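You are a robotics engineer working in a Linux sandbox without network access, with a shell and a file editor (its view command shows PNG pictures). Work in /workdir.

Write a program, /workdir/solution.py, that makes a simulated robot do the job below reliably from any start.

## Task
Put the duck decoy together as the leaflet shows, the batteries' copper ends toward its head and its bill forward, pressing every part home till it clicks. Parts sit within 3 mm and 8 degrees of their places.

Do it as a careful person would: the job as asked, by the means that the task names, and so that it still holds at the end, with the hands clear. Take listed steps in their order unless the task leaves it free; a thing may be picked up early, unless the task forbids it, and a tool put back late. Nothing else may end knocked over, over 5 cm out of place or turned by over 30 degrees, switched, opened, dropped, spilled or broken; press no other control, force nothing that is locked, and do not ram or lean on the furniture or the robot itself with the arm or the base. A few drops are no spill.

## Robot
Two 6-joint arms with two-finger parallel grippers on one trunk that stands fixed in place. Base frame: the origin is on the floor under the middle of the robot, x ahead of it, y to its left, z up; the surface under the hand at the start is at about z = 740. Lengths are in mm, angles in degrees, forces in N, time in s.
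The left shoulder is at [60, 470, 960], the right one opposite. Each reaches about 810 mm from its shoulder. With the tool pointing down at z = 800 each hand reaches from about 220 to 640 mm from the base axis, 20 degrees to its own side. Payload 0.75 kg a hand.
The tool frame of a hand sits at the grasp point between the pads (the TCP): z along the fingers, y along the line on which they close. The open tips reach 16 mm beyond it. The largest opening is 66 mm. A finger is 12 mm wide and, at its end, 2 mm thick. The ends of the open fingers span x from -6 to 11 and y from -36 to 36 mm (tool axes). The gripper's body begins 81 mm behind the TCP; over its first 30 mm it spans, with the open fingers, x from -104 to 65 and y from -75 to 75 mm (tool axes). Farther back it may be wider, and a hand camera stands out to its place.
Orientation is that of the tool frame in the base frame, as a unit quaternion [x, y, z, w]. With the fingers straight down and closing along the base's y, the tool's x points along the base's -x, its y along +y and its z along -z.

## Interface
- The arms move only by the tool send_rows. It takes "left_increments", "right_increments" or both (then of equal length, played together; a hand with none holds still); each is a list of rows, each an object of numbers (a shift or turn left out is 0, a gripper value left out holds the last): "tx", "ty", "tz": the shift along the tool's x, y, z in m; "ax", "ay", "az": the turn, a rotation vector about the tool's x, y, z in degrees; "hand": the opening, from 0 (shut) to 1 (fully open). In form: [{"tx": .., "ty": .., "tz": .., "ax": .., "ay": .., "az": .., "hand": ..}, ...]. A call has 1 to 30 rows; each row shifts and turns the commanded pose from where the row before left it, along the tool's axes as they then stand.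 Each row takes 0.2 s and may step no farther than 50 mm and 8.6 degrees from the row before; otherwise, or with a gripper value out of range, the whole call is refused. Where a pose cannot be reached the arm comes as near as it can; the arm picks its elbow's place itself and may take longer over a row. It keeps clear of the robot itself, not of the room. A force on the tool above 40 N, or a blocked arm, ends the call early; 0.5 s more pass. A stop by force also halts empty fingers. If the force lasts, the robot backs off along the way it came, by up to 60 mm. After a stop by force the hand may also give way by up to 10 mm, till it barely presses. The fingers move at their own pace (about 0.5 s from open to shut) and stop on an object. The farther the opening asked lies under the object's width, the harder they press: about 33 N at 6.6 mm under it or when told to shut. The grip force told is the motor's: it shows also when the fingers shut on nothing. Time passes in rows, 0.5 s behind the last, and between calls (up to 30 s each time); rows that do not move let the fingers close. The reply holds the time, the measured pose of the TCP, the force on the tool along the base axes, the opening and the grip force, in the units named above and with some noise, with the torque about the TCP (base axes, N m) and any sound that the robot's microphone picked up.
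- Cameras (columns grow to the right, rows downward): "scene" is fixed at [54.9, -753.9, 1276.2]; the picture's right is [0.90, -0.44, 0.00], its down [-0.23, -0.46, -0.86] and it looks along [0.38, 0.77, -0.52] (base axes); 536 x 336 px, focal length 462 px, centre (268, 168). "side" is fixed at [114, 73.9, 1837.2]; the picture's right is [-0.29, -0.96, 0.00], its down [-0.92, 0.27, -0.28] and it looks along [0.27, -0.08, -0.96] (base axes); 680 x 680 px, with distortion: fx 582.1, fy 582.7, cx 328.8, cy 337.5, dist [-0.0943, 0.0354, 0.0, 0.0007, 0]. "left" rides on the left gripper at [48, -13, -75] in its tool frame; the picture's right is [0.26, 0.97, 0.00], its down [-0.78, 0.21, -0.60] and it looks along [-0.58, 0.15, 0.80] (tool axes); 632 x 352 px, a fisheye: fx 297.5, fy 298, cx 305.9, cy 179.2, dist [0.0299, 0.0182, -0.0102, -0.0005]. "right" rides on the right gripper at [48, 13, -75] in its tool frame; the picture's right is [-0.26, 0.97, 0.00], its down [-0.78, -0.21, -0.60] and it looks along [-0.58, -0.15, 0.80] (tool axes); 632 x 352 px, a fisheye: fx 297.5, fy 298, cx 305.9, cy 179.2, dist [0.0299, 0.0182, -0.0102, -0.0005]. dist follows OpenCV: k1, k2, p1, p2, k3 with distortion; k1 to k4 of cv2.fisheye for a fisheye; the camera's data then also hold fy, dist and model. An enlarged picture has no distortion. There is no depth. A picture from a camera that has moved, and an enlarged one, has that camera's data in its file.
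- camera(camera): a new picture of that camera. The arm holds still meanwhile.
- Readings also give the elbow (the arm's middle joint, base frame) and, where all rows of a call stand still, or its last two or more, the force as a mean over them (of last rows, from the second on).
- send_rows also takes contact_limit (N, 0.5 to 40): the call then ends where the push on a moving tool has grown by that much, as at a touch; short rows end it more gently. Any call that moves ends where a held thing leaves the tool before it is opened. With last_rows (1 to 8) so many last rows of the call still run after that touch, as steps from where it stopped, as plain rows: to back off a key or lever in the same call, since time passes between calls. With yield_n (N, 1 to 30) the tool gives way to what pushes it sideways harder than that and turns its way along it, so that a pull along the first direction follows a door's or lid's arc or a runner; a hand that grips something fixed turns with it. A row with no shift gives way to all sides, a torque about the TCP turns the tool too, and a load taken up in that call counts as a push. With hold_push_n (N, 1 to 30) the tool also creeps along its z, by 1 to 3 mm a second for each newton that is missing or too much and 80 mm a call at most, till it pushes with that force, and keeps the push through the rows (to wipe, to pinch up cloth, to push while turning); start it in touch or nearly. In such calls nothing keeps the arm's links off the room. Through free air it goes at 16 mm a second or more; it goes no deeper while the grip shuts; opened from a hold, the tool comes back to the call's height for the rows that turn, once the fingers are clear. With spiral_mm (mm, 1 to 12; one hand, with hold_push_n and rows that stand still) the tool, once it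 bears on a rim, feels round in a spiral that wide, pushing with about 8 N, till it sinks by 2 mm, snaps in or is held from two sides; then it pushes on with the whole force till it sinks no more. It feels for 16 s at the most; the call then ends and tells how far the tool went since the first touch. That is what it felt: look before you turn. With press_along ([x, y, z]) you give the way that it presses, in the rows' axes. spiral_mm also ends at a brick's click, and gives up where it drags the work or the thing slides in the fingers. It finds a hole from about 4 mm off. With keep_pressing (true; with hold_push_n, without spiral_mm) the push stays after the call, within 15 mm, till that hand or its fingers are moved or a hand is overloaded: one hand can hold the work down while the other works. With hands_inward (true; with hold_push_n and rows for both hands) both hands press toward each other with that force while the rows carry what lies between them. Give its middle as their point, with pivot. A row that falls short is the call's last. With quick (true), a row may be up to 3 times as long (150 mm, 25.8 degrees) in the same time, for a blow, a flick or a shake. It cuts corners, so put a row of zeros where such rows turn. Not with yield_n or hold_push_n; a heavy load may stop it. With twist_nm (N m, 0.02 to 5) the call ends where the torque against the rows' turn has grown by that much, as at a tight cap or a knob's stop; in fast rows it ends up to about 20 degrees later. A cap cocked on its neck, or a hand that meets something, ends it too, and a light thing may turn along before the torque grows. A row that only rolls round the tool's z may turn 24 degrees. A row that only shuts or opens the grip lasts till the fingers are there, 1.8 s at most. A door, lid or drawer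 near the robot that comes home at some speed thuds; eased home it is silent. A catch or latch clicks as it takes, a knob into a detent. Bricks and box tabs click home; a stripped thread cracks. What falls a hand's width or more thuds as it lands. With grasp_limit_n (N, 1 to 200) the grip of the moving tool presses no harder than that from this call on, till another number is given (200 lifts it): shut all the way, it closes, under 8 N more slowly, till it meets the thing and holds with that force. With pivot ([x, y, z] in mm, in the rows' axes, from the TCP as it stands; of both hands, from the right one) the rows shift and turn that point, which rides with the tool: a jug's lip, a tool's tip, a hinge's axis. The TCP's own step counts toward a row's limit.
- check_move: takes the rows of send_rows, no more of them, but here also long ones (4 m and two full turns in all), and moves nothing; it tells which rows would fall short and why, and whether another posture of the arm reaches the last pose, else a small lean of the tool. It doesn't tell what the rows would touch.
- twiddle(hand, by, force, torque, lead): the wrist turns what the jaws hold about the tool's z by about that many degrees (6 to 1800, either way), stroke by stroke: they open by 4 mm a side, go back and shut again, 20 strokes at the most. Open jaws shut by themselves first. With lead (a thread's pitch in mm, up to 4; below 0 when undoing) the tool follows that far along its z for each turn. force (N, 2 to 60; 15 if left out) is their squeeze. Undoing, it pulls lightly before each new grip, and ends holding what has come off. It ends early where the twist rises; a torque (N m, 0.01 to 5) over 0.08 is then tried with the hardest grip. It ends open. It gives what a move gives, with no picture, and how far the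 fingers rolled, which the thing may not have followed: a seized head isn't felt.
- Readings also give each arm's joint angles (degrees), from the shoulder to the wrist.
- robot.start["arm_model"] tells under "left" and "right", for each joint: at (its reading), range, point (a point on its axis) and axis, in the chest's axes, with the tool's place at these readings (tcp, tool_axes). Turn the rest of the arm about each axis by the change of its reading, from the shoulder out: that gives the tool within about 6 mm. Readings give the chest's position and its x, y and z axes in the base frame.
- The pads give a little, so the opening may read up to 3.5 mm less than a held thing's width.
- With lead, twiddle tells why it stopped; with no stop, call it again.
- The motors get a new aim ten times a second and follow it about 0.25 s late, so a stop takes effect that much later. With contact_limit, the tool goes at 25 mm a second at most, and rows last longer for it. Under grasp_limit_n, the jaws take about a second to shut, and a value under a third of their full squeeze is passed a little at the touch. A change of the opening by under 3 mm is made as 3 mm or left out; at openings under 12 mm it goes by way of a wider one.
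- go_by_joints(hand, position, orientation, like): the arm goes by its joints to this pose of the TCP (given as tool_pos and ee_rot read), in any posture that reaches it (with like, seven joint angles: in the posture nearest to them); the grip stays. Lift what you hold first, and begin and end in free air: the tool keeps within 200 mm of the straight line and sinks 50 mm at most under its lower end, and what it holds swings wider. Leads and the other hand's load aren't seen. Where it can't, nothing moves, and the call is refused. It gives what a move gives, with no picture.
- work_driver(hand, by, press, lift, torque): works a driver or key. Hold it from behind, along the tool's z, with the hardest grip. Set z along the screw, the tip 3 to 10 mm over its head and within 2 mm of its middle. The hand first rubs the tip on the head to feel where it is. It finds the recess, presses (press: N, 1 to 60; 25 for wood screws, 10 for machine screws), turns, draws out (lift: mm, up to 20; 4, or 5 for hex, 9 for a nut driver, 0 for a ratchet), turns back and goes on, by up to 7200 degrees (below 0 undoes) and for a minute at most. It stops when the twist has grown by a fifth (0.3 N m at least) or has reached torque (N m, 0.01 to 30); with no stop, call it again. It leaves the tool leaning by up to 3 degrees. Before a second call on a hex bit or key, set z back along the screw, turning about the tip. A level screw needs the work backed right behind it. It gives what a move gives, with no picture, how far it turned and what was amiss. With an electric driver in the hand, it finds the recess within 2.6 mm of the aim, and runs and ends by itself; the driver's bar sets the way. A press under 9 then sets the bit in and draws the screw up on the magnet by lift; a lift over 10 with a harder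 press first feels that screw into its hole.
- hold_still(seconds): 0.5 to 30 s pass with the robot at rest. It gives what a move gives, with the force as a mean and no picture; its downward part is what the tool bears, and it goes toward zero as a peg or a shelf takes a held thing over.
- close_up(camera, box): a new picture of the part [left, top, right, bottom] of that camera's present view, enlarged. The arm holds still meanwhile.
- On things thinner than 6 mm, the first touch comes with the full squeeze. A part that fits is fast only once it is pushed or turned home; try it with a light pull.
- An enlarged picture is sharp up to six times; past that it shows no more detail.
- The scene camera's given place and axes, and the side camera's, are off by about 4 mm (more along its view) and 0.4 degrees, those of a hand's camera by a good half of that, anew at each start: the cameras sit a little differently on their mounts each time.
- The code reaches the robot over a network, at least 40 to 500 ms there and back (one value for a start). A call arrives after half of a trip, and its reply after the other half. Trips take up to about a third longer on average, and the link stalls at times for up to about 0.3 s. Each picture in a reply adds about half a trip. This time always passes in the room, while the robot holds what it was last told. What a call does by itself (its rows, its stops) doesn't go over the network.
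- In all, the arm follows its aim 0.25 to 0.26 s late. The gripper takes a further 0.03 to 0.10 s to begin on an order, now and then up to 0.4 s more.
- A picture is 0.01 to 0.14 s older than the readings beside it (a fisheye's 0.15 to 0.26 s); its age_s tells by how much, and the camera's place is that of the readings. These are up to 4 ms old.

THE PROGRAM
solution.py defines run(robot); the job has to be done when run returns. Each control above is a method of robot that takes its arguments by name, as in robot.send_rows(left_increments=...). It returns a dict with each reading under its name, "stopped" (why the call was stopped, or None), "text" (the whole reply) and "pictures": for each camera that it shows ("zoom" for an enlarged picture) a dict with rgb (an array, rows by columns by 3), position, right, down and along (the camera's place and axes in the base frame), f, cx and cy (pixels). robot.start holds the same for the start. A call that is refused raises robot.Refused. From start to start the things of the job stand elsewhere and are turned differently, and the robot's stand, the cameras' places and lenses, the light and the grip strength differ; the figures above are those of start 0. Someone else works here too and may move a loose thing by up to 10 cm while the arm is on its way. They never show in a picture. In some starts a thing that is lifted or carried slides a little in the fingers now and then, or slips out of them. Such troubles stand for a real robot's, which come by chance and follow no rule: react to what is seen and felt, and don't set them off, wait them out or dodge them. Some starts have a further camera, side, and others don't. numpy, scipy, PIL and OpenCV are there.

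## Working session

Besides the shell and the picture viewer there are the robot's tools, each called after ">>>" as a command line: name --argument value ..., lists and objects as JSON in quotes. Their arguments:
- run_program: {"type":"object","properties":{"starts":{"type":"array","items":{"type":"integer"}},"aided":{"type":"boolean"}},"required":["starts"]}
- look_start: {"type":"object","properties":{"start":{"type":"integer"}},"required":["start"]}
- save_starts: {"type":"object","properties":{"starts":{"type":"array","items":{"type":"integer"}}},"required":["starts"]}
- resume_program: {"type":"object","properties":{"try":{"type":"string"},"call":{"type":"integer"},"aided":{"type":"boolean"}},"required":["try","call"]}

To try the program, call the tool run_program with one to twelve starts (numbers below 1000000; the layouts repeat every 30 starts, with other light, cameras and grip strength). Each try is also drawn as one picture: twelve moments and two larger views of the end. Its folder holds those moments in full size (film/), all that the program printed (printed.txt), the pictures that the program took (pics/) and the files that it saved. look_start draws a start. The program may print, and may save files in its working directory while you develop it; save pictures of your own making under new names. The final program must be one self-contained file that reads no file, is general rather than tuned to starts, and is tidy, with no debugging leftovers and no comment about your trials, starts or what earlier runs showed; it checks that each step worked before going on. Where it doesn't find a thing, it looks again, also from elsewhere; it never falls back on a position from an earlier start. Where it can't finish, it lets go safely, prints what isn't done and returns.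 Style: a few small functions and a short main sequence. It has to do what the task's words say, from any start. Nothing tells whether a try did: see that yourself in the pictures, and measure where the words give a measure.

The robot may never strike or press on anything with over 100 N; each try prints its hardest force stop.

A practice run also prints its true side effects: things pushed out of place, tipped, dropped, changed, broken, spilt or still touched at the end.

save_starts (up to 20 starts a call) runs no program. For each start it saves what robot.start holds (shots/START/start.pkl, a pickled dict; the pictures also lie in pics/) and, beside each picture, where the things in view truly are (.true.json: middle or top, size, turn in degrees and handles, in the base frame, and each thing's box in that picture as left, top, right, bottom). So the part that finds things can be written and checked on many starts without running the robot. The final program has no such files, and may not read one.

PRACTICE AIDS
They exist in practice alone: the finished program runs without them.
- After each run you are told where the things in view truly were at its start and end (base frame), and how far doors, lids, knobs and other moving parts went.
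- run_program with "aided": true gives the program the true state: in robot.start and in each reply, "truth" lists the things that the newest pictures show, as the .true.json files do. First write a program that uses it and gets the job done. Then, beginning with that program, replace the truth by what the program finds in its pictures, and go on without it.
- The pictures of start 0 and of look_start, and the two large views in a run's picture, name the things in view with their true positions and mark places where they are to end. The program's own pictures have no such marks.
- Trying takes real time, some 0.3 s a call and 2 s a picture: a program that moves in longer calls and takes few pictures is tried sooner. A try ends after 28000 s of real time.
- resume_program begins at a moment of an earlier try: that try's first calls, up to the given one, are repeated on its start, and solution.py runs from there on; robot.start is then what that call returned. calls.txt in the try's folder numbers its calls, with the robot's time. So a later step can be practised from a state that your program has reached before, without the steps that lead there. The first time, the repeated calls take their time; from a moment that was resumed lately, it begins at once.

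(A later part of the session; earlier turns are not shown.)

```bash
cd /workdir/src; cat e_bench.py f_parts.py g_plan.py
```

```text
# ---------------------------------------------------------------- the bench: where things are, and the free ways

class Bench:
    def __init__(self, robot, parts):
        self.robot, self.arms = robot, [Arm(robot, "right"), Arm(robot, "left")]
        self.duck, self.leaflet, self.parts, self.sightings = None, None, parts, []
        self.random = np.random.default_rng(0)

    @property
    def table(self):
        return self.duck[2, 3] + TABLE

    def other(self, arm):
        return self.arms[arm is self.arms[0]]

    def refresh(self):
        reply = self.robot.hold_still(seconds=.5)
        for arm in self.arms:
            arm.note(reply)

    def things(self, *but):
        """Shapes and poses of what has been found on the bench."""
        return ([(shape, T) for shape, T in ((DUCK, self.duck), (LEAFLET, self.leaflet)) if T is not None]
                + [(part.shape, part.place.pose) for part in self.parts if part.place and part not in but])

    def room(self, points, *but, limit=30., besides=()):
        """How near the points come to anything, up to limit."""
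        if self.duck is None:
            return min(limit, points[:, 2].min() - RIM - 135)
        limit, zones = min(limit, points[:, 2].min() - self.table), [(FIXTURES, self.duck), (STAND, np.eye(4))]
        if self.leaflet is None:
            zones += [(LEAFLET, self.duck @ shift(145, y, TABLE)) for y in (-90, 90)]
        for shape, T in [*self.things(*but), *zones, *besides]:
            limit = shape.distance(T, points, limit)
        return limit

    def clearance(self, arm, q, limit=30.):
        """How near the arm, with what it holds, comes to anything, the other arm included."""
        points, other = arm.points(q, arm.width), self.other(arm)
        if arm.held:
            points = np.r_[points, carry(arm.forward(q) @ arm.held[1], arm.held[0].shape.skin())]
        return self.room(points, limit=limit, besides=other.body(other.q, other.width) + other.load())

    def free_way(self, arm, goal):
        """The stops on a free way to these joint angles; random ways grow from both its ends till two meet."""
        ends = [(arm.forward(q)[:3, 3], self.clearance(arm, q) - 2) for q in (arm.q, goal)]
        trees = [[arm.q]], [[goal]]

        def free(q):
            need = min([25] + [room + .2 * np.linalg.norm(arm.forward(q)[:3, 3] - at) for at, room in ends])
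            return self.clearance(arm, q) >= need

        def passable(a, b):
            between = np.linspace(a, b, int(np.max(np.abs(b - a) / STRIDE)) + 2)
            return all(free(q) for q in self.random.permutation(between))

        if passable(arm.q, goal):
            return [goal]
        for count in range(1500):
            mine, others = trees[count % 2], trees[1 - count % 2]
            way = mine[int(len(mine) * self.random.uniform() ** 2)]
            back, rise, wobble = self.random.uniform(0, [60, 150, min(count / 20, 3)])
            T = shift(z=rise) @ arm.forward(way[-1]) @ shift(z=-back)
            T = nudge(T, self.random.normal(0, wobble, 6) * [15, 15, 15, 5, 5, 5])
            stop = arm.joints(T)
            if arm.spare(T) > 0 and passable(way[-1], stop):
                mine.append(way + [stop])
                for other in others[0], others[-1]:
                    if passable(stop, other[-1]):
                        return (mine[-1] + other[::-1])[::1 - count % 2 * 2][1:]
        raise Trouble(f"there is no free way for the {arm.name} arm")

    def travel(self, arm, goal):
        arm.anchor()
        arm.move(self.free_way(arm, goal), 45)

    def park(self, arm):
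        if arm.q[0] > -25:
            self.travel(arm, np.array([-35, -20, 105, 0, 95, 0.]))

    def use(self, arm):
        """Gets the other arm out of this one's way, unless it holds a part."""
        if not self.other(arm).held:
            self.park(self.other(arm))
        return arm

    def viewpoints(self, arm, target, distances, slant=50, room=45, count=60):
        """Joint angles from which the arm's camera sees the target past its fingers."""
        found, ray, other = [], arm.mount[:3, :3] @ unit(np.array([0, -.33, 1])), self.other(arm)
        busy = other.body(other.q, other.width) if other.held else []
        screens = [(shape, T, target + 20 * UP) for shape, T in self.things()[:2]]
        screens += [(shape, T, target) for shape, T in busy + [(STAND, np.eye(4))]]
        for _ in range(3000):
            lean = turn(z=self.random.uniform(-180, 180)) @ turn(y=180 - slant * self.random.uniform() ** .5)
            camera = shift(*target) @ lean @ turn(z=self.random.uniform(-180, 180))
            camera = camera @ shift(z=-self.random.uniform(*distances))
            tool = camera @ turn(*np.degrees(np.cross(ray, [0, 0, 1]))) @ shift(*-arm.mount[:3, 3])
            if (arm.spare(tool) > 5
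                    and self.room(arm.points(arm.joints(tool), WIDEST), limit=room, besides=busy + other.load()) >= room
                    and not any(shape.hides(T, camera[:3, 3], [point])[0] for shape, T, point in screens)):
                found.append(arm.joints(tool))
            if len(found) == count:
                break
        return found

    def view_from(self, arm, q, target, radius, covers=()):
        self.travel(self.use(arm), q)
        return arm.look(target, radius, covers)

    def view_of(self, target, radius, distances, but=(), toward=np.zeros(3)):
        """A view of the target from a posture near the present one, if possible from the side toward; or None."""
        for slant, arm in product((55 if toward.any() else 25, 60), self.arms[::1 if target[1] < 0 else -1]):
            spots = not arm.held and self.viewpoints(arm, target, distances, slant, 35, 12)
            if spots:
                eyes = unit(np.array([(arm.forward(q) @ arm.mount)[:3, 3] for q in spots]) - target)
                way = np.abs(spots - arm.q) @ [1, 1, 1, .5, .5, .3]
                return self.view_from(arm, spots[np.argmin(way - 400 * eyes @ toward)], target, radius, self.things(*but))

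    def find_duck(self):
        """Looks over the bench until the body's bay shows."""
        guesses = [shift(x, y, RIM) @ turn(z=yaw)
                   for x, y, yaw in product((380, 450, 520), range(-320, 401, 60), range(-9, 10, 3))]
        for y, arm in product((0, -200, 200, 0, -350, 350), self.arms):
            target = np.array([450, y, RIM])
            spots = y * arm.side < 150 and self.viewpoints(arm, target, (350, 430), 35, count=15)
            if spots:
                view = self.view_from(arm, min(spots, key=lambda q: np.abs(q - arm.q).sum()), target, 260)
                shown = [T for T in guesses if view.shows(T[None, :3, 3])[0]]
                match = best_fit(DUCK, [view], search(DUCK, view, shown, 70, 8), [20, 20, 20, 5, 5, 5])
                print('  first', arm.name, y, '%.2f' % match.share, match.count)  #dev
                if match.share > .78 and match.count > 170:
                    self.duck = shift(*match.pose[:2, 3], RIM)
                    self.sightings = [(arm, view.read, view.inward @ match.pose)]
                    return self.calibrate()
        raise Trouble("the duck's body is not in sight")

    def sight_duck(self, view):
        """Finds the duck in a view and learns from it."""
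        axis = self.duck[:3, 3] - view.eye
        guesses = [nudge(self.duck, np.r_[axis * k, unit(axis) * a]) for k in (0, -.06, .06) for a in range(-9, 10, 3)]
        found = [self.duck] + search(DUCK, view, guesses, np.linalg.norm(axis) / 6, 4)
        match = best_fit(DUCK, [view], found, [10, 10, 10, 4, 4, 4])
        print('  sight', view.arm.name, '%.2f' % match.share, match.count)  #dev
        if match.share > .72:
            self.sightings.append((view.arm, view.read, view.inward @ match.pose))
            self.calibrate()

    def calibrate(self):
        """Fits the duck's pose and both arms' errors to all sightings of the duck."""
        usual = np.tile([.6, .6, .6, 2, 2, 3, 2, 2, 2, .25, .25, .25], 2)

        def misfit(x):
            duck, errors = shift(*x[:3]) @ turn(z=x[3]), dict(zip(self.arms, x[4:].reshape(2, 12)))
            each = [gap(arm.sight_line(read, errors[arm])[1] @ T, duck) for arm, read, T in self.sightings]
            return np.r_[np.ravel(each / np.repeat([.4, .25], 3)), (x[2] - RIM) / 2, x[4:] / usual]

        x = np.r_[self.duck[:3, 3], gap(self.duck, np.eye(4))[5], self.arms[0].error, self.arms[1].error]
        x = least_squares(misfit, x, loss="soft_l1", f_scale=2, max_nfev=20).x
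        self.duck, self.arms[0].error, self.arms[1].error = shift(*x[:3]) @ turn(z=x[3]), x[4:16], x[16:]
        off = np.abs(misfit(x)[:6 * len(self.sightings)]).reshape(-1, 6).max(1)
        self.misfit = off  #dev
        if len(off) > 5 and off.max() > 6:
            print('  dropped', off)  #dev
            del self.sightings[off.argmax()]
            self.calibrate()

    def learn_arm(self, arm):
        """Views the duck from postures as unlike as may be, which shows the arm's errors."""
        chosen, target = [arm.q], carry(self.duck, (15, 0, 0))
        for count, distances, slant in ((7, (190, 330), 50), (3, (190, 330), 50), (5, (300, 450), 65)):
            spots = self.viewpoints(arm, target, distances, slant, count=120)
            for _ in range(count if spots else 0):
                chosen.append(max(spots, key=lambda q: np.linalg.norm((chosen - q) * [3, 2, 2, 1, 2, .5], axis=1).min()))
            for q in sorted(chosen[-count:] if spots else [], key=lambda q: q[3]):
                self.sight_duck(self.view_from(arm, q, target, 110))
            if sum(seer is arm for seer, _, _ in self.sightings) >= 7:
                return
        raise Trouble(f"the {arm.name} hand's camera does not make out the duck")


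# ---------------------------------------------------------------- the parts

FAN = [turn(y=pitch) for pitch in range(-45, 46, 15)]
PLAY = 8  # the jaws open this much wider than a part
# tool is in the part's frame and includes lean, which the jaws square up. Only a firm grasp serves for fitting.
Grasp = namedtuple("Grasp", "tool width firm risk lean", defaults=(0, np.eye(4)))
# Where a part can be. In a seat, out leads out of it; the part is past its mouth, and then clear, so far out.
Place = namedtuple("Place", "pose out mouth clear", defaults=(UP, 0, 0))


def grasps(frames, reach, width, firm=True, risk=0):
    """The fingers come down each frame's z and close along its y, with their tips so far past its origin."""
    return [Grasp(F @ turn(y=180) @ turn(z=flip) @ shift(-2.3, 0, reach - 16), width, firm, risk)
            for F in frames for flip in (0, 180)]


class Part:
    """A part with its grasps, its poses at rest on the table, and the turns that leave it the same (twins).

    If it has a top, the shut fingers can press it home there.
    """

    def __init__(self, name, shape, tint, holds, rests, seat, twins=(np.eye(4),), top=None, side=0):
        self.name, self.shape, self.tint, self.seat, self.twins = name, shape, tint, seat, np.array(twins)
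        self.grasps = [g for g in holds if shape.distance(inv(g.tool), hand_points(g.width + PLAY), 2) >= 1.8]
        self.pokes = [g for lean, yaw in product((0, 15, 30, 45), range(0, 360, 45)) if top
                      for g in grasps([shift(z=top) @ turn(z=yaw) @ turn(x=lean)], 0, 0, risk=lean / 4)]
        rests = [T @ shift(*-shape.middle) for T in rests]
        self.rests = [shift(z=-carry(T, shape.points)[:, 2].min()) @ T for T in rests]
        self.side, self.place, self.lost_at, self.firm, self.misses, self.home = side, None, None, True, 0, False

    def forget(self, T):
        """Marks the part as one to be looked for, first round this pose."""
        self.place, self.lost_at = None, T[:3, 3]


def battery(x, slant=0.):
    """With a slant it comes down toward the contact ahead of it."""
    holds = grasps(FAN, 6, 26) + grasps([turn(z=90) @ F for F in FAN], 6, 50, False)
    holds += grasps([shift(x=18 * end) @ turn(y=pitch * end) for end in (1, -1) for pitch in range(-45, 91, 15)], 5, 26, False)
    seat = Place(shift(x, 0, -16.6), unit(np.array([-slant, 0, 1])), 24, 48)
    return Part("battery", BATTERY, DARK, holds, [np.eye(4)], seat,
                [turn(x=roll) for roll in (0, 180, 135, -135, 90, -90, 10, -10, 20, -20)], 12.9)


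def receiver():
    holds = grasps([shift(z=z) @ turn(y=pitch) for z in (1, 5) for pitch in range(-135, 136, 15)], 2, 26)
    holds += grasps([turn(y=face) @ turn(z=90) @ F for face in (-90, 90) for F in FAN], 2, 25, False)
    holds += grasps([turn(z=90) @ turn(y=pitch) for pitch in range(0, 360, 45)], -2, 14, False)
    return Part("receiver", RECEIVER, YELLOW, holds, [turn(y=90), turn(), turn(x=90), turn(x=180)],
                Place(shift(-56.8, 0, -21.5), UP, 11, 52), [np.eye(4), turn(z=180)], 12.5)


def hatch():
    holds = [g for (yaw, width), F in product(((0, 12), (90, 47)), FAN)
             for g in grasps([shift(z=12) @ turn(z=yaw) @ F], 4.5, width, risk=20 * (1 - F[2, 2]))]
    holds += grasps([turn(y=180) @ shift(x, 0, 3.5) @ F for x in (-40, 0, 40) for F in FAN[1:-1]], 1, 60, False)
    return Part("hatch", HATCH, DARK, holds, [turn(), turn(x=153), turn(x=180)], Place(np.eye(4), UP, 7, 30),
                [np.eye(4), turn(z=180)], 18)


def head():
    neck = [shift(z=9.5) @ turn(z=side * around) @ turn(y=90 - min(rise, (around - 80) * .8))
            for side in (1, -1) for around in (60, 75, 90, 100, 110, 120, 135, 150) for rise in (-40, -20, 0, 20, 40)]
    holds = grasps(np.unique(neck, axis=0), 6, 35) + grasps([shift(6, 0, 40) @ F for F in FAN], 10, 41, True, 2)
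    holds += grasps([shift(46, 0, 34.4) @ turn(y=14) @ turn(x=side * roll) @ F
                     for side in (1, -1) for roll in (70, 90, 110) for F in FAN], 6, 15, False, 10)
    return Part("head", HEAD, GREEN, holds, [turn(x=87), turn(x=-87)], Place(shift(107, 0, 1.8), UP, 16, 36), top=62.3)


def wing(side):
    """The leaflet shows the left wing (side 1) brown side up, and the right one white side up."""
    hub = [shift(y=19) @ turn(y=roll) @ turn(x=pitch) @ turn(z=90)
           for roll in range(0, 360, 15) for pitch in (-30, -15, 0, 15) if abs(roll % 180 - 90) > 20]
    blade = [shift(x, 100) @ turn(y=np.sign(x) * 90) @ turn(z=90) @ F for x in (-26, 26) for F in FAN]
    seat = Place(shift(37.2, side * 72.4, -41.8) @ turn(x=90 - side * 90), np.array([0, side, 0.]), 17, 36)
    holds = grasps(hub, 9, 15) + grasps([F for F in hub if abs(F[2, 2]) > .9], 5, 15) + grasps(blade, 8, 4, False)
    return Part("wing", WING, PAPER, holds, [turn(), turn(y=180)], seat, side=side)


# ---------------------------------------------------------------- planning: which hand takes a part how

BACK = 60  # the hand comes at a part, and leaves it, from this far along its fingers
Step = namedtuple("Step", "cost arm grasp place")
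NO_STEP, COST = Step(np.inf, None, None, None), attrgetter("cost")
LEANS = [shift(z=12) @ turn(x=angle) @ shift(z=-13) for angle in (-12, 12)]
HANDOVER = 13  # the cost of changing hands


def seat_of(bench, part):
    return part.seat._replace(pose=bench.duck @ part.seat.pose, out=bench.duck[:3, :3] @ part.seat.out)


def strain(spare, room):
    """The cost of coming near the joints' limits and near things."""
    return max(12 - spare, 0) ** 2 / 16 + 12 / room - 1.5 if spare > 2 and room > .5 else np.inf


def step_at(bench, part, arm, grasp, place, slack=0.):
    """The cheapest way, among the part's twins, to take or leave it at a place with this grasp."""
    T = place.pose @ part.twins @ grasp.tool
    away = shift(*place.out * place.clear) @ T if place.clear else T @ shift(z=-BACK)
    ways = np.array([T @ shift(z=-back) for back in np.linspace(0, BACK, 5)] + [away])
    spare, best = arm.spare(ways).min(0) + 2 * slack, NO_STEP
    for k in np.flatnonzero(T[:, 2, 2] < .3):
        room = 8
        for q, share in zip(arm.joints(ways[:, k]) if spare[k] > 2 else [], (1, 1, 2, 2, 2, 2)):
            if strain(spare[k], room) < best.cost:
                free = bench.room(arm.points(q, grasp.width + PLAY), part, limit=8 * share)
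                room = min(room, free / share + slack)
        if strain(spare[k], room) < best.cost:
            room = bench.room(carry(away[k] @ inv(grasp.tool), part.shape.skin()), part, limit=room)
        if strain(spare[k], room) < best.cost:
            best = Step(strain(spare[k], room), arm, grasp, place._replace(pose=place.pose @ part.twins[k]))
    return best


def taking(bench, part, arm, grasp, slack):
    """The step that takes the part up with this grasp; where there is no room for it, the hand leans to a side."""
    step = step_at(bench, part, arm, grasp, part.place, slack)
    if step.cost > 8 and not part.place.mouth:
        leaning = [grasp._replace(tool=grasp.tool @ lean, lean=lean) for lean in LEANS]
        other = min((step_at(bench, part, arm, g, part.place, slack) for g in leaning), key=COST)
        step = min(step, other._replace(cost=other.cost + 8), key=COST)
    return step


def between_hands(first, second):
    """How near two hands come to each other while one takes a part over from the other, with these grasps."""
    room = 8 * (first.tool[:3, 2] @ second.tool[:3, 2] < .2)
    for back, play in ((0, 0), (0, PLAY), (8, PLAY), (20, PLAY), (BACK, PLAY)):
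        for stays, goes in ((first, second), (second, first)):
            if room > 2:
                points = carry(goes.tool @ shift(z=-back), hand_points(goes.width + play))
                room = hand_shape(stays.width).distance(stays.tool, points, room)
    return room


def beside(part, hold, taker, grasp):
    """The step, as yet without a place, by which a hand takes the part with a twin of this grasp next to a hold."""
    options = [grasp._replace(tool=twin @ grasp.tool) for twin in part.twins]
    return min((Step(strain(99, between_hands(hold, g) - 1.5), taker, g, None) for g in options), key=COST)


def meeting(bench, part, giver, hold, step, spots):
    """The same step at the best of these poses in the air: easy to reach, low, and not over the duck."""
    hands = [(arm, g.tool @ shift(z=-back)) for arm, g in ((giver, hold), step[1:3]) for back in (0, BACK)]
    spare = np.min([arm.spare(spots @ T) for arm, T in hands], axis=0)
    _, aside, height = carry(inv(bench.duck), spots[:, :3] @ np.r_[part.shape.middle, 1]).T
    liked = np.argsort(height / 20 - np.minimum(abs(aside), 150) / 15 - np.minimum(spare, 22))
    for k in liked[spare[liked] > 8][:12]:
        postures = [(arm, arm.joints(spots[k] @ T)) for arm, T in hands]
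        forearms = {arm: arm.body(q, 0)[:1] for arm, q in postures}
        points = carry(spots[k], part.shape.skin())
        if all(bench.room(np.r_[arm.points(q, WIDEST), points], part, besides=forearms[bench.other(arm)]) >= 30
               for arm, q in postures):
            return step._replace(cost=step.cost + strain(spare[k], 8), place=Place(spots[k]))
    return NO_STEP


def air_spots(bench, part, count=4000):
    """Poses of the part in the air between the two shoulders."""
    spots = np.tile(np.eye(4), (count, 1, 1))
    spots[:, :3, :3] = Rotation.from_quat(bench.random.normal(size=(count, 4))).as_matrix()
    spots[:, :3, 3] = bench.random.uniform([340, -180, RIM + 10], [480, 180, RIM + 240], (count, 3))
    return spots @ shift(*-part.shape.middle)


def hold_of(arm):
    return Grasp(inv(arm.held[1]), round(arm.width + 1), arm.held[0].firm)


def plan(bench, part, slack=0.):
    """The steps that bring the part to its seat: taking it unless it is held, changing hands, and fitting it.

    The more has gone wrong with the part, the more the grasps are varied.
    """
    held = [(arm, hold_of(arm)) for arm in bench.arms if arm.held]
    hands, seat, spots = list(product(bench.arms, part.grasps)) + held, seat_of(bench, part), air_spots(bench, part)
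    n, steps, sides = len(hands), {}, np.array([arm.side for arm, _ in hands])
    costs = np.pad(np.where(sides[:, None] != sides, HANDOVER + 2., np.inf), (0, 2), constant_values=np.inf)
    for k, (arm, grasp) in enumerate(hands):
        steps[n, k] = NO_STEP if held else taking(bench, part, arm, grasp, slack)
        steps[k, n + 1] = step_at(bench, part, arm, grasp, seat, max(slack, k >= n - len(held))) if grasp.firm else NO_STEP
        costs[n, k], costs[k, n + 1] = steps[n, k].cost + 1, steps[k, n + 1].cost + 1
    risks = np.r_[[grasp.risk for _, grasp in hands] + bench.random.uniform(0, 3 * part.misses, n), 0, 0]
    while True:
        graph = csgraph_from_dense(costs + risks, np.inf)
        total, before = dijkstra(graph, indices=n - len(held), return_predecessors=True)
        chain = [n + 1]
        while before[chain[0]] >= 0:
            chain.insert(0, before[chain[0]])
        links = list(zip(chain, chain[1:]))
        vague = [link for link in links if not steps.get(link, NO_STEP).place]
        if not vague:
            bench.cost, bench.tries = total[-1], len(steps) - 2 * n  #dev
            return [steps[link] for link in links]
        a, b = vague[0]
        if (a, b) in steps:
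            found = {b: meeting(bench, part, *hands[a], steps[a, b], spots)}
        else:
            found = {b: beside(part, hands[a][1], *hands[b]) for b in np.flatnonzero(sides != sides[a])}
        for b, step in found.items():
            steps[a, b], costs[a, b] = step, step.cost + HANDOVER + (step.place is None)
```

```bash
cd /workdir/src; cat b_vision.py h_find.py c_models.py
```

```text
# ---------------------------------------------------------------- seeing

def camera_pose(picture):
    u, _, v = np.linalg.svd(np.c_[picture["right"], picture["down"], picture["along"]])
    return pose(u @ v, picture["position"])


class View:
    """An enlarged picture of a hand's camera, with the things that may cover others in it."""

    def __init__(self, picture, arm, covers=()):
        self.arm, self.read, self.covers = arm, arm.read, list(covers)
        self.f, self.centre = picture["f"], np.array([picture["cx"], picture["cy"]]) - .5
        self.image, self.fingers = np.sqrt(np.float32(picture["rgb"]) + 10), finger_shape(round(arm.width))
        self.place()

    def place(self, correction=np.eye(4)):
        self.tool, self.camera = correction @ self.arm.sight_line(self.read, self.arm.error)
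        self.eye, self.inward = self.camera[:3, 3], inv(self.camera)

    def pixels(self, points):
        X = carry(self.inward, points)
        return X[..., :2] / np.maximum(X[..., 2:], 5) * self.f + self.centre

    def rays(self, pixels):
        xy = (np.asarray(pixels) - self.centre) / self.f
        return unit(np.concatenate([xy, np.ones_like(xy[..., :1])], axis=-1)) @ self.camera[:3, :3].T

    def shows(self, points):
        u = self.pixels(points)
        seen = np.all((u > 3) & (u < np.array(self.image.shape[1::-1]) - 4), axis=1)
        for shape, T in self.covers + [(self.fingers, self.tool)]:
            seen[seen] = ~shape.hides(T, self.eye, points[seen], -1.)
        return seen & (carry(self.inward, points)[:, 2] > 15)

    def colours(self, points):
        """The logarithms of red, green and blue at a grid of points."""
        return np.log(cv2.remap(self.image, np.float32(self.pixels(points)), None, cv2.INTER_LINEAR) + 1)

    def crossings(self, u, normal, tint, reach):
        """Places and strengths of the colour steps met within reach pixels along each normal."""
        t = np.arange(-reach - 4, reach + 5)[:, None]
        strips = [np.float32(u[:, None] + s * normal[:, None, ::-1] * [1, -1] + t * normal[:, None])
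                  for s in (-1.5, 0, 1.5)]
        colour = np.mean([cv2.remap(self.image, m, None, cv2.INTER_LINEAR, None, cv2.BORDER_REPLICATE)
                          for m in strips], axis=0)
        fall = -gaussian_filter1d(colour, 1., axis=1, order=1)[:, 3:-3]
        fall = (fall * tint[:, None]).sum(2) + np.linalg.norm(fall, axis=2) * (1 - np.linalg.norm(tint, axis=1))[:, None]
        a, b, c = fall[:, :-2], fall[:, 1:-1], fall[:, 2:]
        peak = (b > a) & (b >= c) & (b > .06)
        at = np.arange(-reach, reach + 1) + np.where(peak, .5 * (a - c) / np.minimum(a - 2 * b + c, -1e-6), 0)
        return at, np.where(peak, b / (np.abs(b) + .25), 0)


class Match(namedtuple("Match", "pose share least count", defaults=(0., 0., 0))):
    """A fitted pose, the share of its edge points that show (least: in the worst direction), and their number."""
    score = property(lambda self: (self.share - .5) * self.count)


def fit(shape, views, guess, spread, reaches=(16, 8, 4, 3), axes=np.eye(3)):
    """Draws the shape's edges onto those in the views.

    spread says how far the guess may be off, in mm along and degrees about the axes.
    """
    T, scaled = guess, np.kron(np.eye(2), axes) / spread
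    prior = scaled @ scaled.T
    for reach in reaches:
        rows = []
        for view in views:
            X, normal, tint = shape.edges(view, T)
            if len(X):
                u = view.pixels(carry(T, X))
                slope = [((view.pixels(carry(nudge(T, d), X)) - u) * normal).sum(1) * 100 for d in np.eye(6) / 100]
                grain = np.maximum(1, view.f / np.linalg.norm(carry(T, X) - view.eye, axis=1) / 4)[:, None]
                at, strength = view.crossings(u, normal, tint, 2 * reach + 2)
                rows.append((np.transpose(slope) / grain, at / grain, strength, normal))
        if not rows:
            return Match(guess)
        J, at, strength, normal = (np.vstack(column) for column in zip(*rows))
        step, each = np.zeros(6), np.arange(len(J))
        for blur in np.geomspace(reach * .7, max(.9, reach * .2), 6):
            likely = strength * np.exp(-.5 * ((at - (J @ step)[:, None]) / blur) ** 2)
            weight, aim = likely.max(1) / max(blur, 1.5) ** 2, at[each, likely.argmax(1)]
            step = np.linalg.solve(J.T @ (J * weight[:, None]) + prior, J.T @ (weight * aim) - prior @ gap(T, guess))
        T = nudge(T, step)
    met = likely.max(1) > .15
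    shares = eigvalsh(normal[met].T @ normal[met], normal.T @ normal + np.eye(2))
    return Match(T, met.mean(), shares[0], len(J))


def best_fit(shape, views, guesses, *how):
    return max((fit(shape, views, T, *how) for T in guesses), key=lambda m: m.score, default=Match(None))


def search(shape, view, guesses, radius, keep=3, level=False):
    """Slides each guess over the picture by up to radius mm; gives the poses that match best.

    They are swung about the camera, or with level shifted at their height.
    """
    if not guesses:
        return []
    scale = view.f / np.linalg.norm(carry(guesses[len(guesses) // 2], shape.middle) - view.eye)
    coarse = int(np.clip(shape.radius * scale / 12, 2, 6))
    blur, n, found = max(1., coarse * .35), int(radius * scale / coarse) + 1, []
    smooth = cv2.GaussianBlur(view.image, (0, 0), blur)
    gx, gy = (cv2.Sobel(smooth, -1, *d, scale=blur / 8) for d in ((1, 0), (0, 1)))
    energy = np.sum(gx * gx + gy * gy, axis=2) + .03

    @lru_cache(None)
    def response(sector, tint):
        fall = -cv2.addWeighted(gx, np.cos(sector * np.pi / 8), gy, np.sin(sector * np.pi / 8), 0)
        along = np.linalg.norm(fall, axis=2)
        along = np.clip(3 * fall @ np.float32(tint), 0, along) if any(tint) else along
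        match = cv2.dilate((along ** 2 / energy) ** 2, np.ones((coarse + 1, coarse + 1)))[::coarse, ::coarse]
        return np.pad(match - match.mean(), n + 1)

    for T in guesses:
        X, normal, tint = shape.edges(view, T, 2. * coarse)
        if len(X) >= 8:
            cells = np.rint(view.pixels(carry(T, X)) / coarse).astype(int) + 1
            sectors = np.rint(np.arctan2(normal[:, 1], normal[:, 0]) * 8 / np.pi).astype(int) % 16
            score = sum(response(s, tuple(t))[y:y + 2 * n + 1, x:x + 2 * n + 1]
                        for (x, y), s, t in zip(cells, sectors, tint)) / len(X)
            slide = (np.array(np.unravel_index(score.argmax(), score.shape)[::-1]) - n) * coarse
            middle = carry(T, shape.middle)
            was, now = view.rays(view.pixels(middle) + [[0, 0], slide])
            swing = shift(*view.eye) @ turn(*np.degrees(np.cross(was, now))) @ shift(*-view.eye)
            move = shift(*(now / now[2] - was / was[2]) * (middle - view.eye)[2]) if level else swing
            found.append((score.max(), move @ T))
    return [T for _, T in sorted(found, key=lambda f: -f[0])[:keep]]


def better(match, other):
    """The other match if it is clearly better; the farther it is turned, the more clearly."""
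    if other.share < .6:
        return match
    margin = max(10, .08 * match.count) * (1 + apart(match.pose, other.pose)[1] / 30)
    return other if other.score > match.score + margin else match


def widen(shape, views, T, match):
    """The match found near T; if that is poor, one that is turned and shifted well away from T may replace it."""
    if match.share > .8:
        return match
    scatter, middle = np.random.default_rng(0).normal(0, [4, 4, 4, 15, 15, 15], (120, 6)), shift(*shape.middle)
    guesses = search(shape, views[0], [nudge(T @ middle, d) @ inv(middle) for d in scatter], 20, 8)
    other = best_fit(shape, views, guesses, [5, 5, 5, 10, 10, 10], (16, 12, 8, 4, 3))
    print('   wide', other.count and gap(other.pose, T), '%.2f' % other.share, other.count, better(match, other) is other)  #dev
    return better(match, other) if other.share > min(.7, match.share + .15) else match


# ---------------------------------------------------------------- finding the parts

ON_TABLE = [8, 8, 2, 4, 4, 10]  # how far off a guess at a lying part may be


def table_grid(bench):
    x, y = np.mgrid[-200:380:4, -450:480:4]
    return carry(bench.duck, np.stack([x, y, 0 * x + TABLE + 14], axis=-1))


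def seen_cells(view, grid):
    return cv2.erode(np.uint8(view.shows(grid.reshape(-1, 3))).reshape(grid.shape[:2]), np.ones((3, 3))) > 0


def blobs(bench, view, part):
    """The points over the table where the view shows a patch of the part's colour and size."""
    grid = table_grid(bench)
    seen = seen_cells(view, grid) & ((grid[..., 1] - bench.duck[1, 3]) * part.side >= 0)
    if not seen.any():
        return []
    colour = view.colours(grid)
    strength = np.clip((colour - np.median(colour[seen], axis=0)) @ part.tint, 0, 25 / part.shape.radius) * seen
    xx, xy, yy = (gaussian_filter(strength, part.shape.radius / 12, order=d) for d in ((2, 0), (1, 1), (0, 2)))
    roundness = -(xx + yy) - np.hypot(xx - yy, 2 * xy)
    peaks = (roundness == cv2.dilate(roundness, np.ones((11, 11)))) & (roundness > roundness.max() / 5)
    return grid[peaks][np.argsort(-roundness[peaks])[:5]]


def shown(view, shape, T):
    """The share of a shape that lies open to the view."""
    return 0. if T is None else view.shows(carry(T, shape.skin())).mean()


def has_room(bench, part, T):
    """Whether the part can lie at this pose without reaching deep into something else."""
    skin, middle = carry(T, part.shape.skin()), carry(T, [part.shape.middle])
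    return all(shape.distance(at, skin, 0) > -8 and shape.distance(at, middle, 2) > 1 for shape, at in bench.things())


def by_label(shape, views, T):
    """The pose T; but the receiver, alike on four sides, is turned where T has its label on a plain yellow one."""
    if shape is not RECEIVER:
        return T
    case = best_fit(CASE, views[:1], [T] + search(CASE, views[0], [T], 8), [3] * 6, (12, 8, 4, 3))
    sides, plain = np.array([turn(x=angle) for angle in range(0, 360, 90)]), np.array([-.5, 0, -.1, 0])
    for view, (k, side) in product(views, enumerate(case.pose @ sides)):
        spots = carry(side, box((-2, 0, 2), (-6.5, -4, 4, 6.5), [12.5]))
        if case.share > .7 and unit(view.eye - spots[0]) @ side[:3, 2] > .2:
            plain[k] += np.mean(view.shows(spots) * np.where(view.colours(spots[None]) @ [1, 0, -1] > .35, 1, -.2))
    if plain.argmin(): print('   label turned', plain, '%.2f' % case.share)  #dev
    return T @ sides[plain.argmin()]


def recognise(bench, part, views, point, radius):
    """The match in the first view for the part lying within radius of a point; all views have a say in it."""
    guesses = [shift(*point[:2], bench.table) @ turn(z=yaw) @ rest for rest in part.rests for yaw in range(0, 360, 10)]
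    matches = [fit(part.shape, views[:1], T, ON_TABLE) for T in search(part.shape, views[0], guesses, radius, 10, True)]
    match = max(matches, default=Match(None),
                key=lambda m: m.score + sum(fit(part.shape, [v], m.pose, [3] * 6).score for v in views[1:]))
    if part.shape is RECEIVER and match.count:
        return fit(RECEIVER, views[:1], by_label(RECEIVER, views, match.pose), ON_TABLE)
    return match


def inspect(bench, part, view, point):
    """Looks at what may be the part from near by, till it is plain how it lies; tells whether it is the part."""
    views, radius, toward = [view], part.shape.radius, np.zeros(3)
    match = recognise(bench, part, views, point, 10 + radius / 2)
    if match.share < .75 or shown(view, part.shape, match.pose) < .45:
        return False
    print('  blob', part.name, point - bench.duck[:3, 3], '%.2f %.2f' % match[1:3], match.count)  #dev
    for _ in range(4):
        if part.shape is RECEIVER:  # only its label tells which way round it is
            toward = unit((match.pose[:3, 2] + bench.random.normal(0, .1, 3)) * [1, 1, 0])
            plain = any(unit(v.eye - match.pose[:3, 3]) @ match.pose[:3, 2] > .25 for v in views[:-1])
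        else:
            plain = match.least > .75 and shown(views[0], part.shape, match.pose) > .8
            plain = plain and (len(views) > 1 or part.lost_at is None)
        point = carry(match.pose, part.shape.middle)
        near = None if plain else bench.view_of(point, radius + 40, (170 + radius, 230 + radius), [part], toward)
        if near is None:
            break
        views.insert(0, near)
        match = recognise(bench, part, views, point, 15)
        print('    near', gap(match.pose, bench.duck) if match.count else None, '%.2f %.2f' % match[1:3], match.count)  #dev
        if match.share < .65 or match.least < .4 and shown(near, part.shape, match.pose) > .8:
            return False
    if (plain or len(views) > 1) and match.least > .6 and has_room(bench, part, match.pose):
        part.place = Place(match.pose)
    return bool(part.place)


def find_leaflet(bench):
    """Finds where the leaflet stands; till then the arms keep out of every place where it may stand."""
    guesses = [bench.duck @ shift(185, y, TABLE) @ turn(z=yaw) for y in (-70, 0, 70) for yaw in range(-12, 13, 3)]
    views = []
    for y in (200, -200) * 3:
        views += filter(None, [bench.view_of(carry(bench.duck, (140, y, TABLE)), 240, (350, 440))])
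        found = [T for view in views for T in search(LEAFLET, view, guesses, 70, 2, level=True)]
        found = [T @ shift(y=along) for T in found for along in range(-60, 61, 15)]
        match = best_fit(LEAFLET, views, found, [10, 10, 1, .2, .3, 4], (20, 14, 10))
        print('  leaflet', match.count and gap(match.pose, bench.duck), '%.2f' % match.share, match.count)  #dev
        if len(views) > 1 and match.share > .7 and match.count > 150:
            bench.leaflet = match.pose
            return


def survey(bench, parts, count=30):
    """Looks at what has been seen least of the table, first where one was lost; tells whether these parts are found."""
    grid = table_grid(bench)

    def around(point, radius):
        return np.exp(-np.sum((grid - point)[..., :2] ** 2, axis=2) / radius ** 2)

    unseen = .05 + around(carry(bench.duck, (30, -270, 0)), 250) + around(carry(bench.duck, (30, 270, 0)), 250)
    unseen += sum(20 * around(part.lost_at, 100) for part in parts if part.lost_at is not None)
    for shape, T in bench.things()[:2]:
        unseen *= 1 - .9 * shape.hides(T, T[:3, 3] + 1000 * UP, grid.reshape(-1, 3)).reshape(unseen.shape)
    for _ in range(count):
        target = grid.reshape(-1, 3)[gaussian_filter(unseen, 14, mode="constant").argmax()]
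        unseen *= 1 - .6 * around(target, 90)
        view = bench.view_of(target, 240, (330, 440))
        print('  survey', (target - bench.duck[:3, 3])[:2], view and view.arm.name)  #dev
        if view:
            unseen *= 1 - .85 * cv2.erode(np.float32(seen_cells(view, grid)), np.ones((9, 9)))
            for part in sorted(parts, key=lambda p: -p.shape.radius):
                view.covers = bench.things()
                if part.place is None:
                    any(inspect(bench, part, view, point) for point in blobs(bench, view, part))
        if all(part.place for part in parts):
            return True
    return False


def duck_in(bench, view, covers):
    """The match for the duck in a view, where these things and the parts may cover it."""
    view.covers = bench.things()[2:] + covers
    match = fit(DUCK, [view], bench.duck, [1.5, 1.5, 1, .2, .2, .3], (10, 5, 3))
    view.covers = bench.things()
    return match


def tie(bench, view, covers):
    """Corrects the view's place by the duck in it, if enough of the duck shows; tells whether it does."""
    duck = duck_in(bench, view, covers)
    print('  duck', gap(duck.pose, bench.duck), '%.2f' % duck.share, duck.count)  #dev
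    shows = duck.share > .6 and duck.count > 28
    view.place(bench.duck @ inv(duck.pose) if shows else np.eye(4))
    return shows


def search_duck(bench, part):
    """Looks from fore and aft for a part that has fallen into the bay or onto the duck, and may lie any way round."""
    shape, random, matches = part.shape, bench.random, []
    views = [bench.view_of(carry(bench.duck, (25, 0, 0)), 140, (300, 380), toward=np.array([x, 0, 1.2])) for x in (.6, -.6)]
    views = [view for view in views if view]
    guesses = [bench.duck @ shift(*random.uniform([-80, -40, -35], [110, 40, 10])) @ turn(z=random.uniform(0, 360))
               @ turn(*random.normal(0, tilt, 2)) @ part.rests[k % len(part.rests)] for k, tilt in product(range(800), (12, 60))]
    for view in views:
        tie(bench, view, [])
    for view in views:
        view.covers = []
        found = search(shape, view, guesses, 15 + shape.radius, 30)
        view.covers = bench.things()
        found = [fit(shape, [view], T, [8, 8, 12, 10, 10, 10], (16, 12, 8, 4, 3)) for T in found]
        for match in sorted(found, key=lambda m: -m.score)[:5]:
            ray = unit(carry(match.pose, shape.middle) - view.eye)
            matches += [fit(shape, views, shift(*ray * far) @ match.pose, [6] * 6, (12, 8, 4, 3)) for far in range(-24, 25, 8)]
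    for match in sorted(matches, key=lambda m: -m.score):
        if (match.share > .62 and match.least > .45 and match.count > 50 and has_room(bench, part, match.pose)
                and sum(duck_in(bench, v, []).score - duck_in(bench, v, [(shape, match.pose)]).score for v in views) < 5):
            print('  on duck', gap(match.pose, bench.duck), '%.2f %.2f' % match[1:3], match.count)  #dev
            part.place = Place(by_label(shape, views, match.pose), UP, 0, BACK)
            break
    return bool(part.place)


def find_again(bench, part):
    """Looks for a missing part on the table and on the duck, again and again from other places."""
    on_duck = part.lost_at is not None and np.all(abs(carry(inv(bench.duck), part.lost_at) - [20, 0, 300]) < [140, 70, 340])
    return any(count and survey(bench, [part], count) or search_duck(bench, part) for count in (3 * (not on_duck), 4, 8, 30))


# ---------------------------------------------------------------- what the things look like

# A tint is the change of colour from outside an edge to inside it; the shorter it is, the more any change counts.
LIGHT, DARK, RED, ANY = (.58, .58, .58), (-.58, -.58, -.58), (.8, -.5, -.3), (0, 0, 0)
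COPPER, YELLOW, GREEN, BLUE = (.8, -.2, -.6), (.45, .35, -.8), (-.75, .65, .1), (-.6, -.6, .5)
PAPER, GLOSSY_GREEN, MOSTLY_DARK = (-.6, -.1, .8), (-.45, .39, .06), (-.15, -.15, -.15)
RIM, TABLE = 866, -126  # the height of the bay's rim over the floor, and the table's top in the duck's frame


@lru_cache(None)
def finger_shape(width):
    """The fingers at this opening, in the tool frame."""
    w = width / 2
    finger = np.vstack([rect((-2.8, 7.4), (w, w + 1), 16), rect((-16.7, 15.8), (w + 3, w + 19.4), -25),
                        rect((-26, 28), (w + 3, w + 27), -50), rect((-26, 28), (w + 3, w + 27), -70)])
    return Shape([Solid(finger), Solid(finger * [1, -1, 1])])


@lru_cache(None)
def hand_shape(width):
    """The fingers with their rail, the cameras and the wrist."""
    return Shape(finger_shape(width).solids + [Solid(box(*sides)) for sides in (
        ((-20, 20), (-75, 75), (-92, -70)), ((52, 65), (-26, 26), (-95, -78)),
        ((-110, -45), (-25, 25), (-130, -84)), ((-38, 25), (-28, 28), (-230, -92)))])


@lru_cache(None)
def hand_points(width):
    """Points on the hand, close together on the fingers' ends."""
    fine, fingers = finger_shape(width).skin(4.), finger_shape(width).skin(7.)
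    return np.vstack([fine[fine[:, 2] > -28], fingers[fingers[:, 2] <= -28], hand_shape(width).skin(14.)])


FOREARM = Shape([Solid(rod(2, (0, 0, 0), (-20, 320), 44))])


def duck_shape():
    """The body, from the middle of the bay's rim, x toward the breast."""
    ribs = [(-156, 4, -6, -14), (-120, 32, -5, -45), (-74, 51, -4, -80), (-30, 59, -4, -92), (30, 61, -4, -96),
            (74, 56, -4, -93), (110, 43, -8, -84), (135, 24, -20, -68), (146, 4, -38, -48)]
    hull = np.vstack([ring(0, (x, 0, (top + low) / 2), wide, (top - low) / 2, 12) for x, wide, top, low in ribs])
    x, y = hull[:, 0], hull[:, 1]
    flank = np.vstack([hull[(abs(x) <= 74) & (y > 31)], box((-74, 74), (31, 34), (-80, 0))])
    solids = [Solid(flank), Solid(flank * [1, -1, 1]), Solid(hull[x <= -74]), Solid(hull[x >= 74]),
              Solid(box((71, 74), (-34, 34), (-35, 0))), Solid(box((-74, -71), (-34, 34), (-35, 0))),
              Solid(box((-74, 74), (-34, 34), (-90, -36))), Solid(rod(2, (107, 0, 0), (-20, .4), 18.2)),
              Solid(box((-62, 92), (-52, 52), (TABLE, TABLE + 6)))]
    for side in (1, -1):
        solids += [Solid(rod(1, (37.2, 0, -41.8), (side * 56, side * 71.8), 9.9), DARK),
                   Solid(rod(1, (37.2, 0, -41.8), (side * 71, side * 88.8), 3.9), ANY)]
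    lines = [(rect((-71, 71), (-31, 31), 0), DARK), (ring(2, (107, 0, .4), 11.2), DARK),
             (ring(2, (107, 0, 1.8), 18.3), ANY), (rect((66.3, 70.3), (-9, 9), -7), LIGHT),
             (rect((-41.9, -37.9), (-9, 9), -7), LIGHT), (rect((-66.7, -46.9), (-15.9, 15.9), -23.6), LIGHT),
             (rect((-19, -4.6), (19.8, 22.6), -33.3), LIGHT), (rect((-27.6, 3.9), (-5.7, 5.7), -30), LIGHT),
             (rect((24.3, 55.9), (-5.7, 5.7), -30), LIGHT), (rect((47.8, 62.2), (19.8, 22.6), -33.3), RED),
             (rect((53.6, 56.4), (14, 28.4), -33.3), RED)]
    lines += [(rect((-58, -55.6), (y - .8, y + .8), -33.1), LIGHT) for y in (-7.5, -2.5, 2.5, 7.5)]
    return Shape(solids, lines)


def head_shape():
    """From the middle of the collar's underside, x toward the bill."""
    ball = np.vstack([ring(0, (np.sin(a), 0, 0), np.cos(a), n=24) for a in np.radians(range(-84, 85, 12))])
    bill = [ring(0, (26, 0, 39.4), 12.3, 11.1), ring(0, (70.8, 0, 28.1), 4.4, 3.9), ring(0, (73.8, 0, 27.6), 2.1)]
    return Shape([Solid(ball * [31.1, 20.6, 22.6] + [6.4, 0, 40.2], GLOSSY_GREEN), Solid(np.vstack(bill), YELLOW),
                  Solid(np.r_[ring(2, (0, 0, 5), 17.5), ring(2, (0, 0, 32), 14.1)], GLOSSY_GREEN),
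                  Solid(rod(2, (0, 0, 0), (0, 5), 18.3), LIGHT),
                  Solid(np.r_[rod(2, (0, 0, 0), (-14, 0), 10.9), ring(2, (0, 0, -16), 8.9)], DARK)],
                 [(ring(1, (18, y, 47), 3), DARK) for y in (-18.2, 18.2)])


def hatch_shape():
    """From the middle of the plate's underside."""
    chevron = np.array([(-.8, 28, 3.7), (8.1, 0, 3.7), (-.8, -28, 3.7), (.8, -28, 3.7), (9.7, 0, 3.7), (.8, 28, 3.7)])
    return Shape([Solid(box((-75, 75), (-35, 35), (0, 2.9))), Solid(box((-70, 70), (-30, 30), (-7, 0))),
                  Solid(box((-23.5, 23.5), (-6, 6), (3, 18)))],
                 [(rect((-75, 75), (-35, 35), 3), ANY), (rect((-23.4, 23.4), (-5.7, 5.7), 18.2), ANY),
                  (rect((-70, 70), (-30, 30), -7), ANY), (rect((-68, 68), (-28, 28), -7), DARK)]
                 + [((chevron + [x, 0, 0]) * [end, 1, 1], DARK) for x in (28, 42, 56) for end in (1, -1)])


def wing_shape():
    """From the hub's mouth, y toward the tip, z out of the brown side."""
    outline = [(8.4, 34), (29.4, 47), (40.4, 73), (41.4, 119), (35.4, 166), (21.4, 199), (7.4, 215), (-.6, 219),
               (-8.6, 217), (-14.6, 211), (-29.6, 184), (-39.6, 145), (-42.6, 95), (-36.6, 58), (-8.6, 34)]
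    return Shape([Solid(np.r_[rod(1, (0, 0, 0), (0, 42.4), 7.8), ring(1, (0, 52, 0), 3)], DARK),
                  Solid([(x, y, z) for x, y in outline for z in (-1.7, 1.5)], ANY)],
                 [(rect((-37.3, -8.8), (58.7, 115.7), 1.7), BLUE), (ring(1, (0, 0, 0), 4.35), DARK)])


DUCK, HEAD, HATCH, WING = duck_shape(), head_shape(), hatch_shape(), wing_shape()
BATTERY = Shape([Solid(np.r_[rod(0, (0, 0, 0), (-24.4, 7), 12.9), ring(0, (-25, 0, 0), 12.3)], MOSTLY_DARK),
                 Solid(np.r_[rod(0, (0, 0, 0), (7, 22.9), 12.9), ring(0, (23.5, 0, 0), 12.3)], COPPER)],
                [(ring(0, (-25.1, 0, 0), 10), LIGHT), (ring(0, (24.8, 0, 0), 3.5), ANY)])
CASE = Shape([Solid(box((-6.8, 6.8), (-12.8, 12.8), (-12, 12)), YELLOW)])
RECEIVER = Shape(CASE.solids, [(rect((-4, 4), (-9, 9), 12.5), DARK)])
LEAFLET = Shape([Solid(np.r_[rect((0, 193), (-210, 210), 0), rect((135, 139), (-210, 210), 265)])],
                [(np.array([(0, -210, 1), (0, 210, 1), (135, 210, 265), (135, -210, 265)]) + [-.5, 0, .3], PAPER)])
# To keep clear of, in the duck's frame: the receiver's socket, the block, the wings' pads, the wall, the neighbours.
FIXTURES = Shape([Solid(box((115, 164), (-153, -104), (TABLE, TABLE + 22))),
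                  Solid(box((420, 450), (-2000, 2000), (TABLE, 600)))]
                 + [Solid(box(x, np.multiply(y, side), z)) for side in (1, -1) for x, y, z in (
                     ((-66.7, -46.9), (13.4, 15.9), (-36, -23.6)), ((-141, -71), (198, 305), (TABLE, TABLE + 17)),
                     ((-400, 450), (495, 2000), (TABLE, TABLE + 50)), ((145, 450), (600, 2000), (TABLE, 145)))])
# The robot's own stand, in the base frame.
STAND = Shape([Solid(box((-400, 185), (-640, 640), (700, 838)))]
              + [Solid(rod(2, (60, y, 0), (838, 1000), 85)) for y in (-470, 470)])
```

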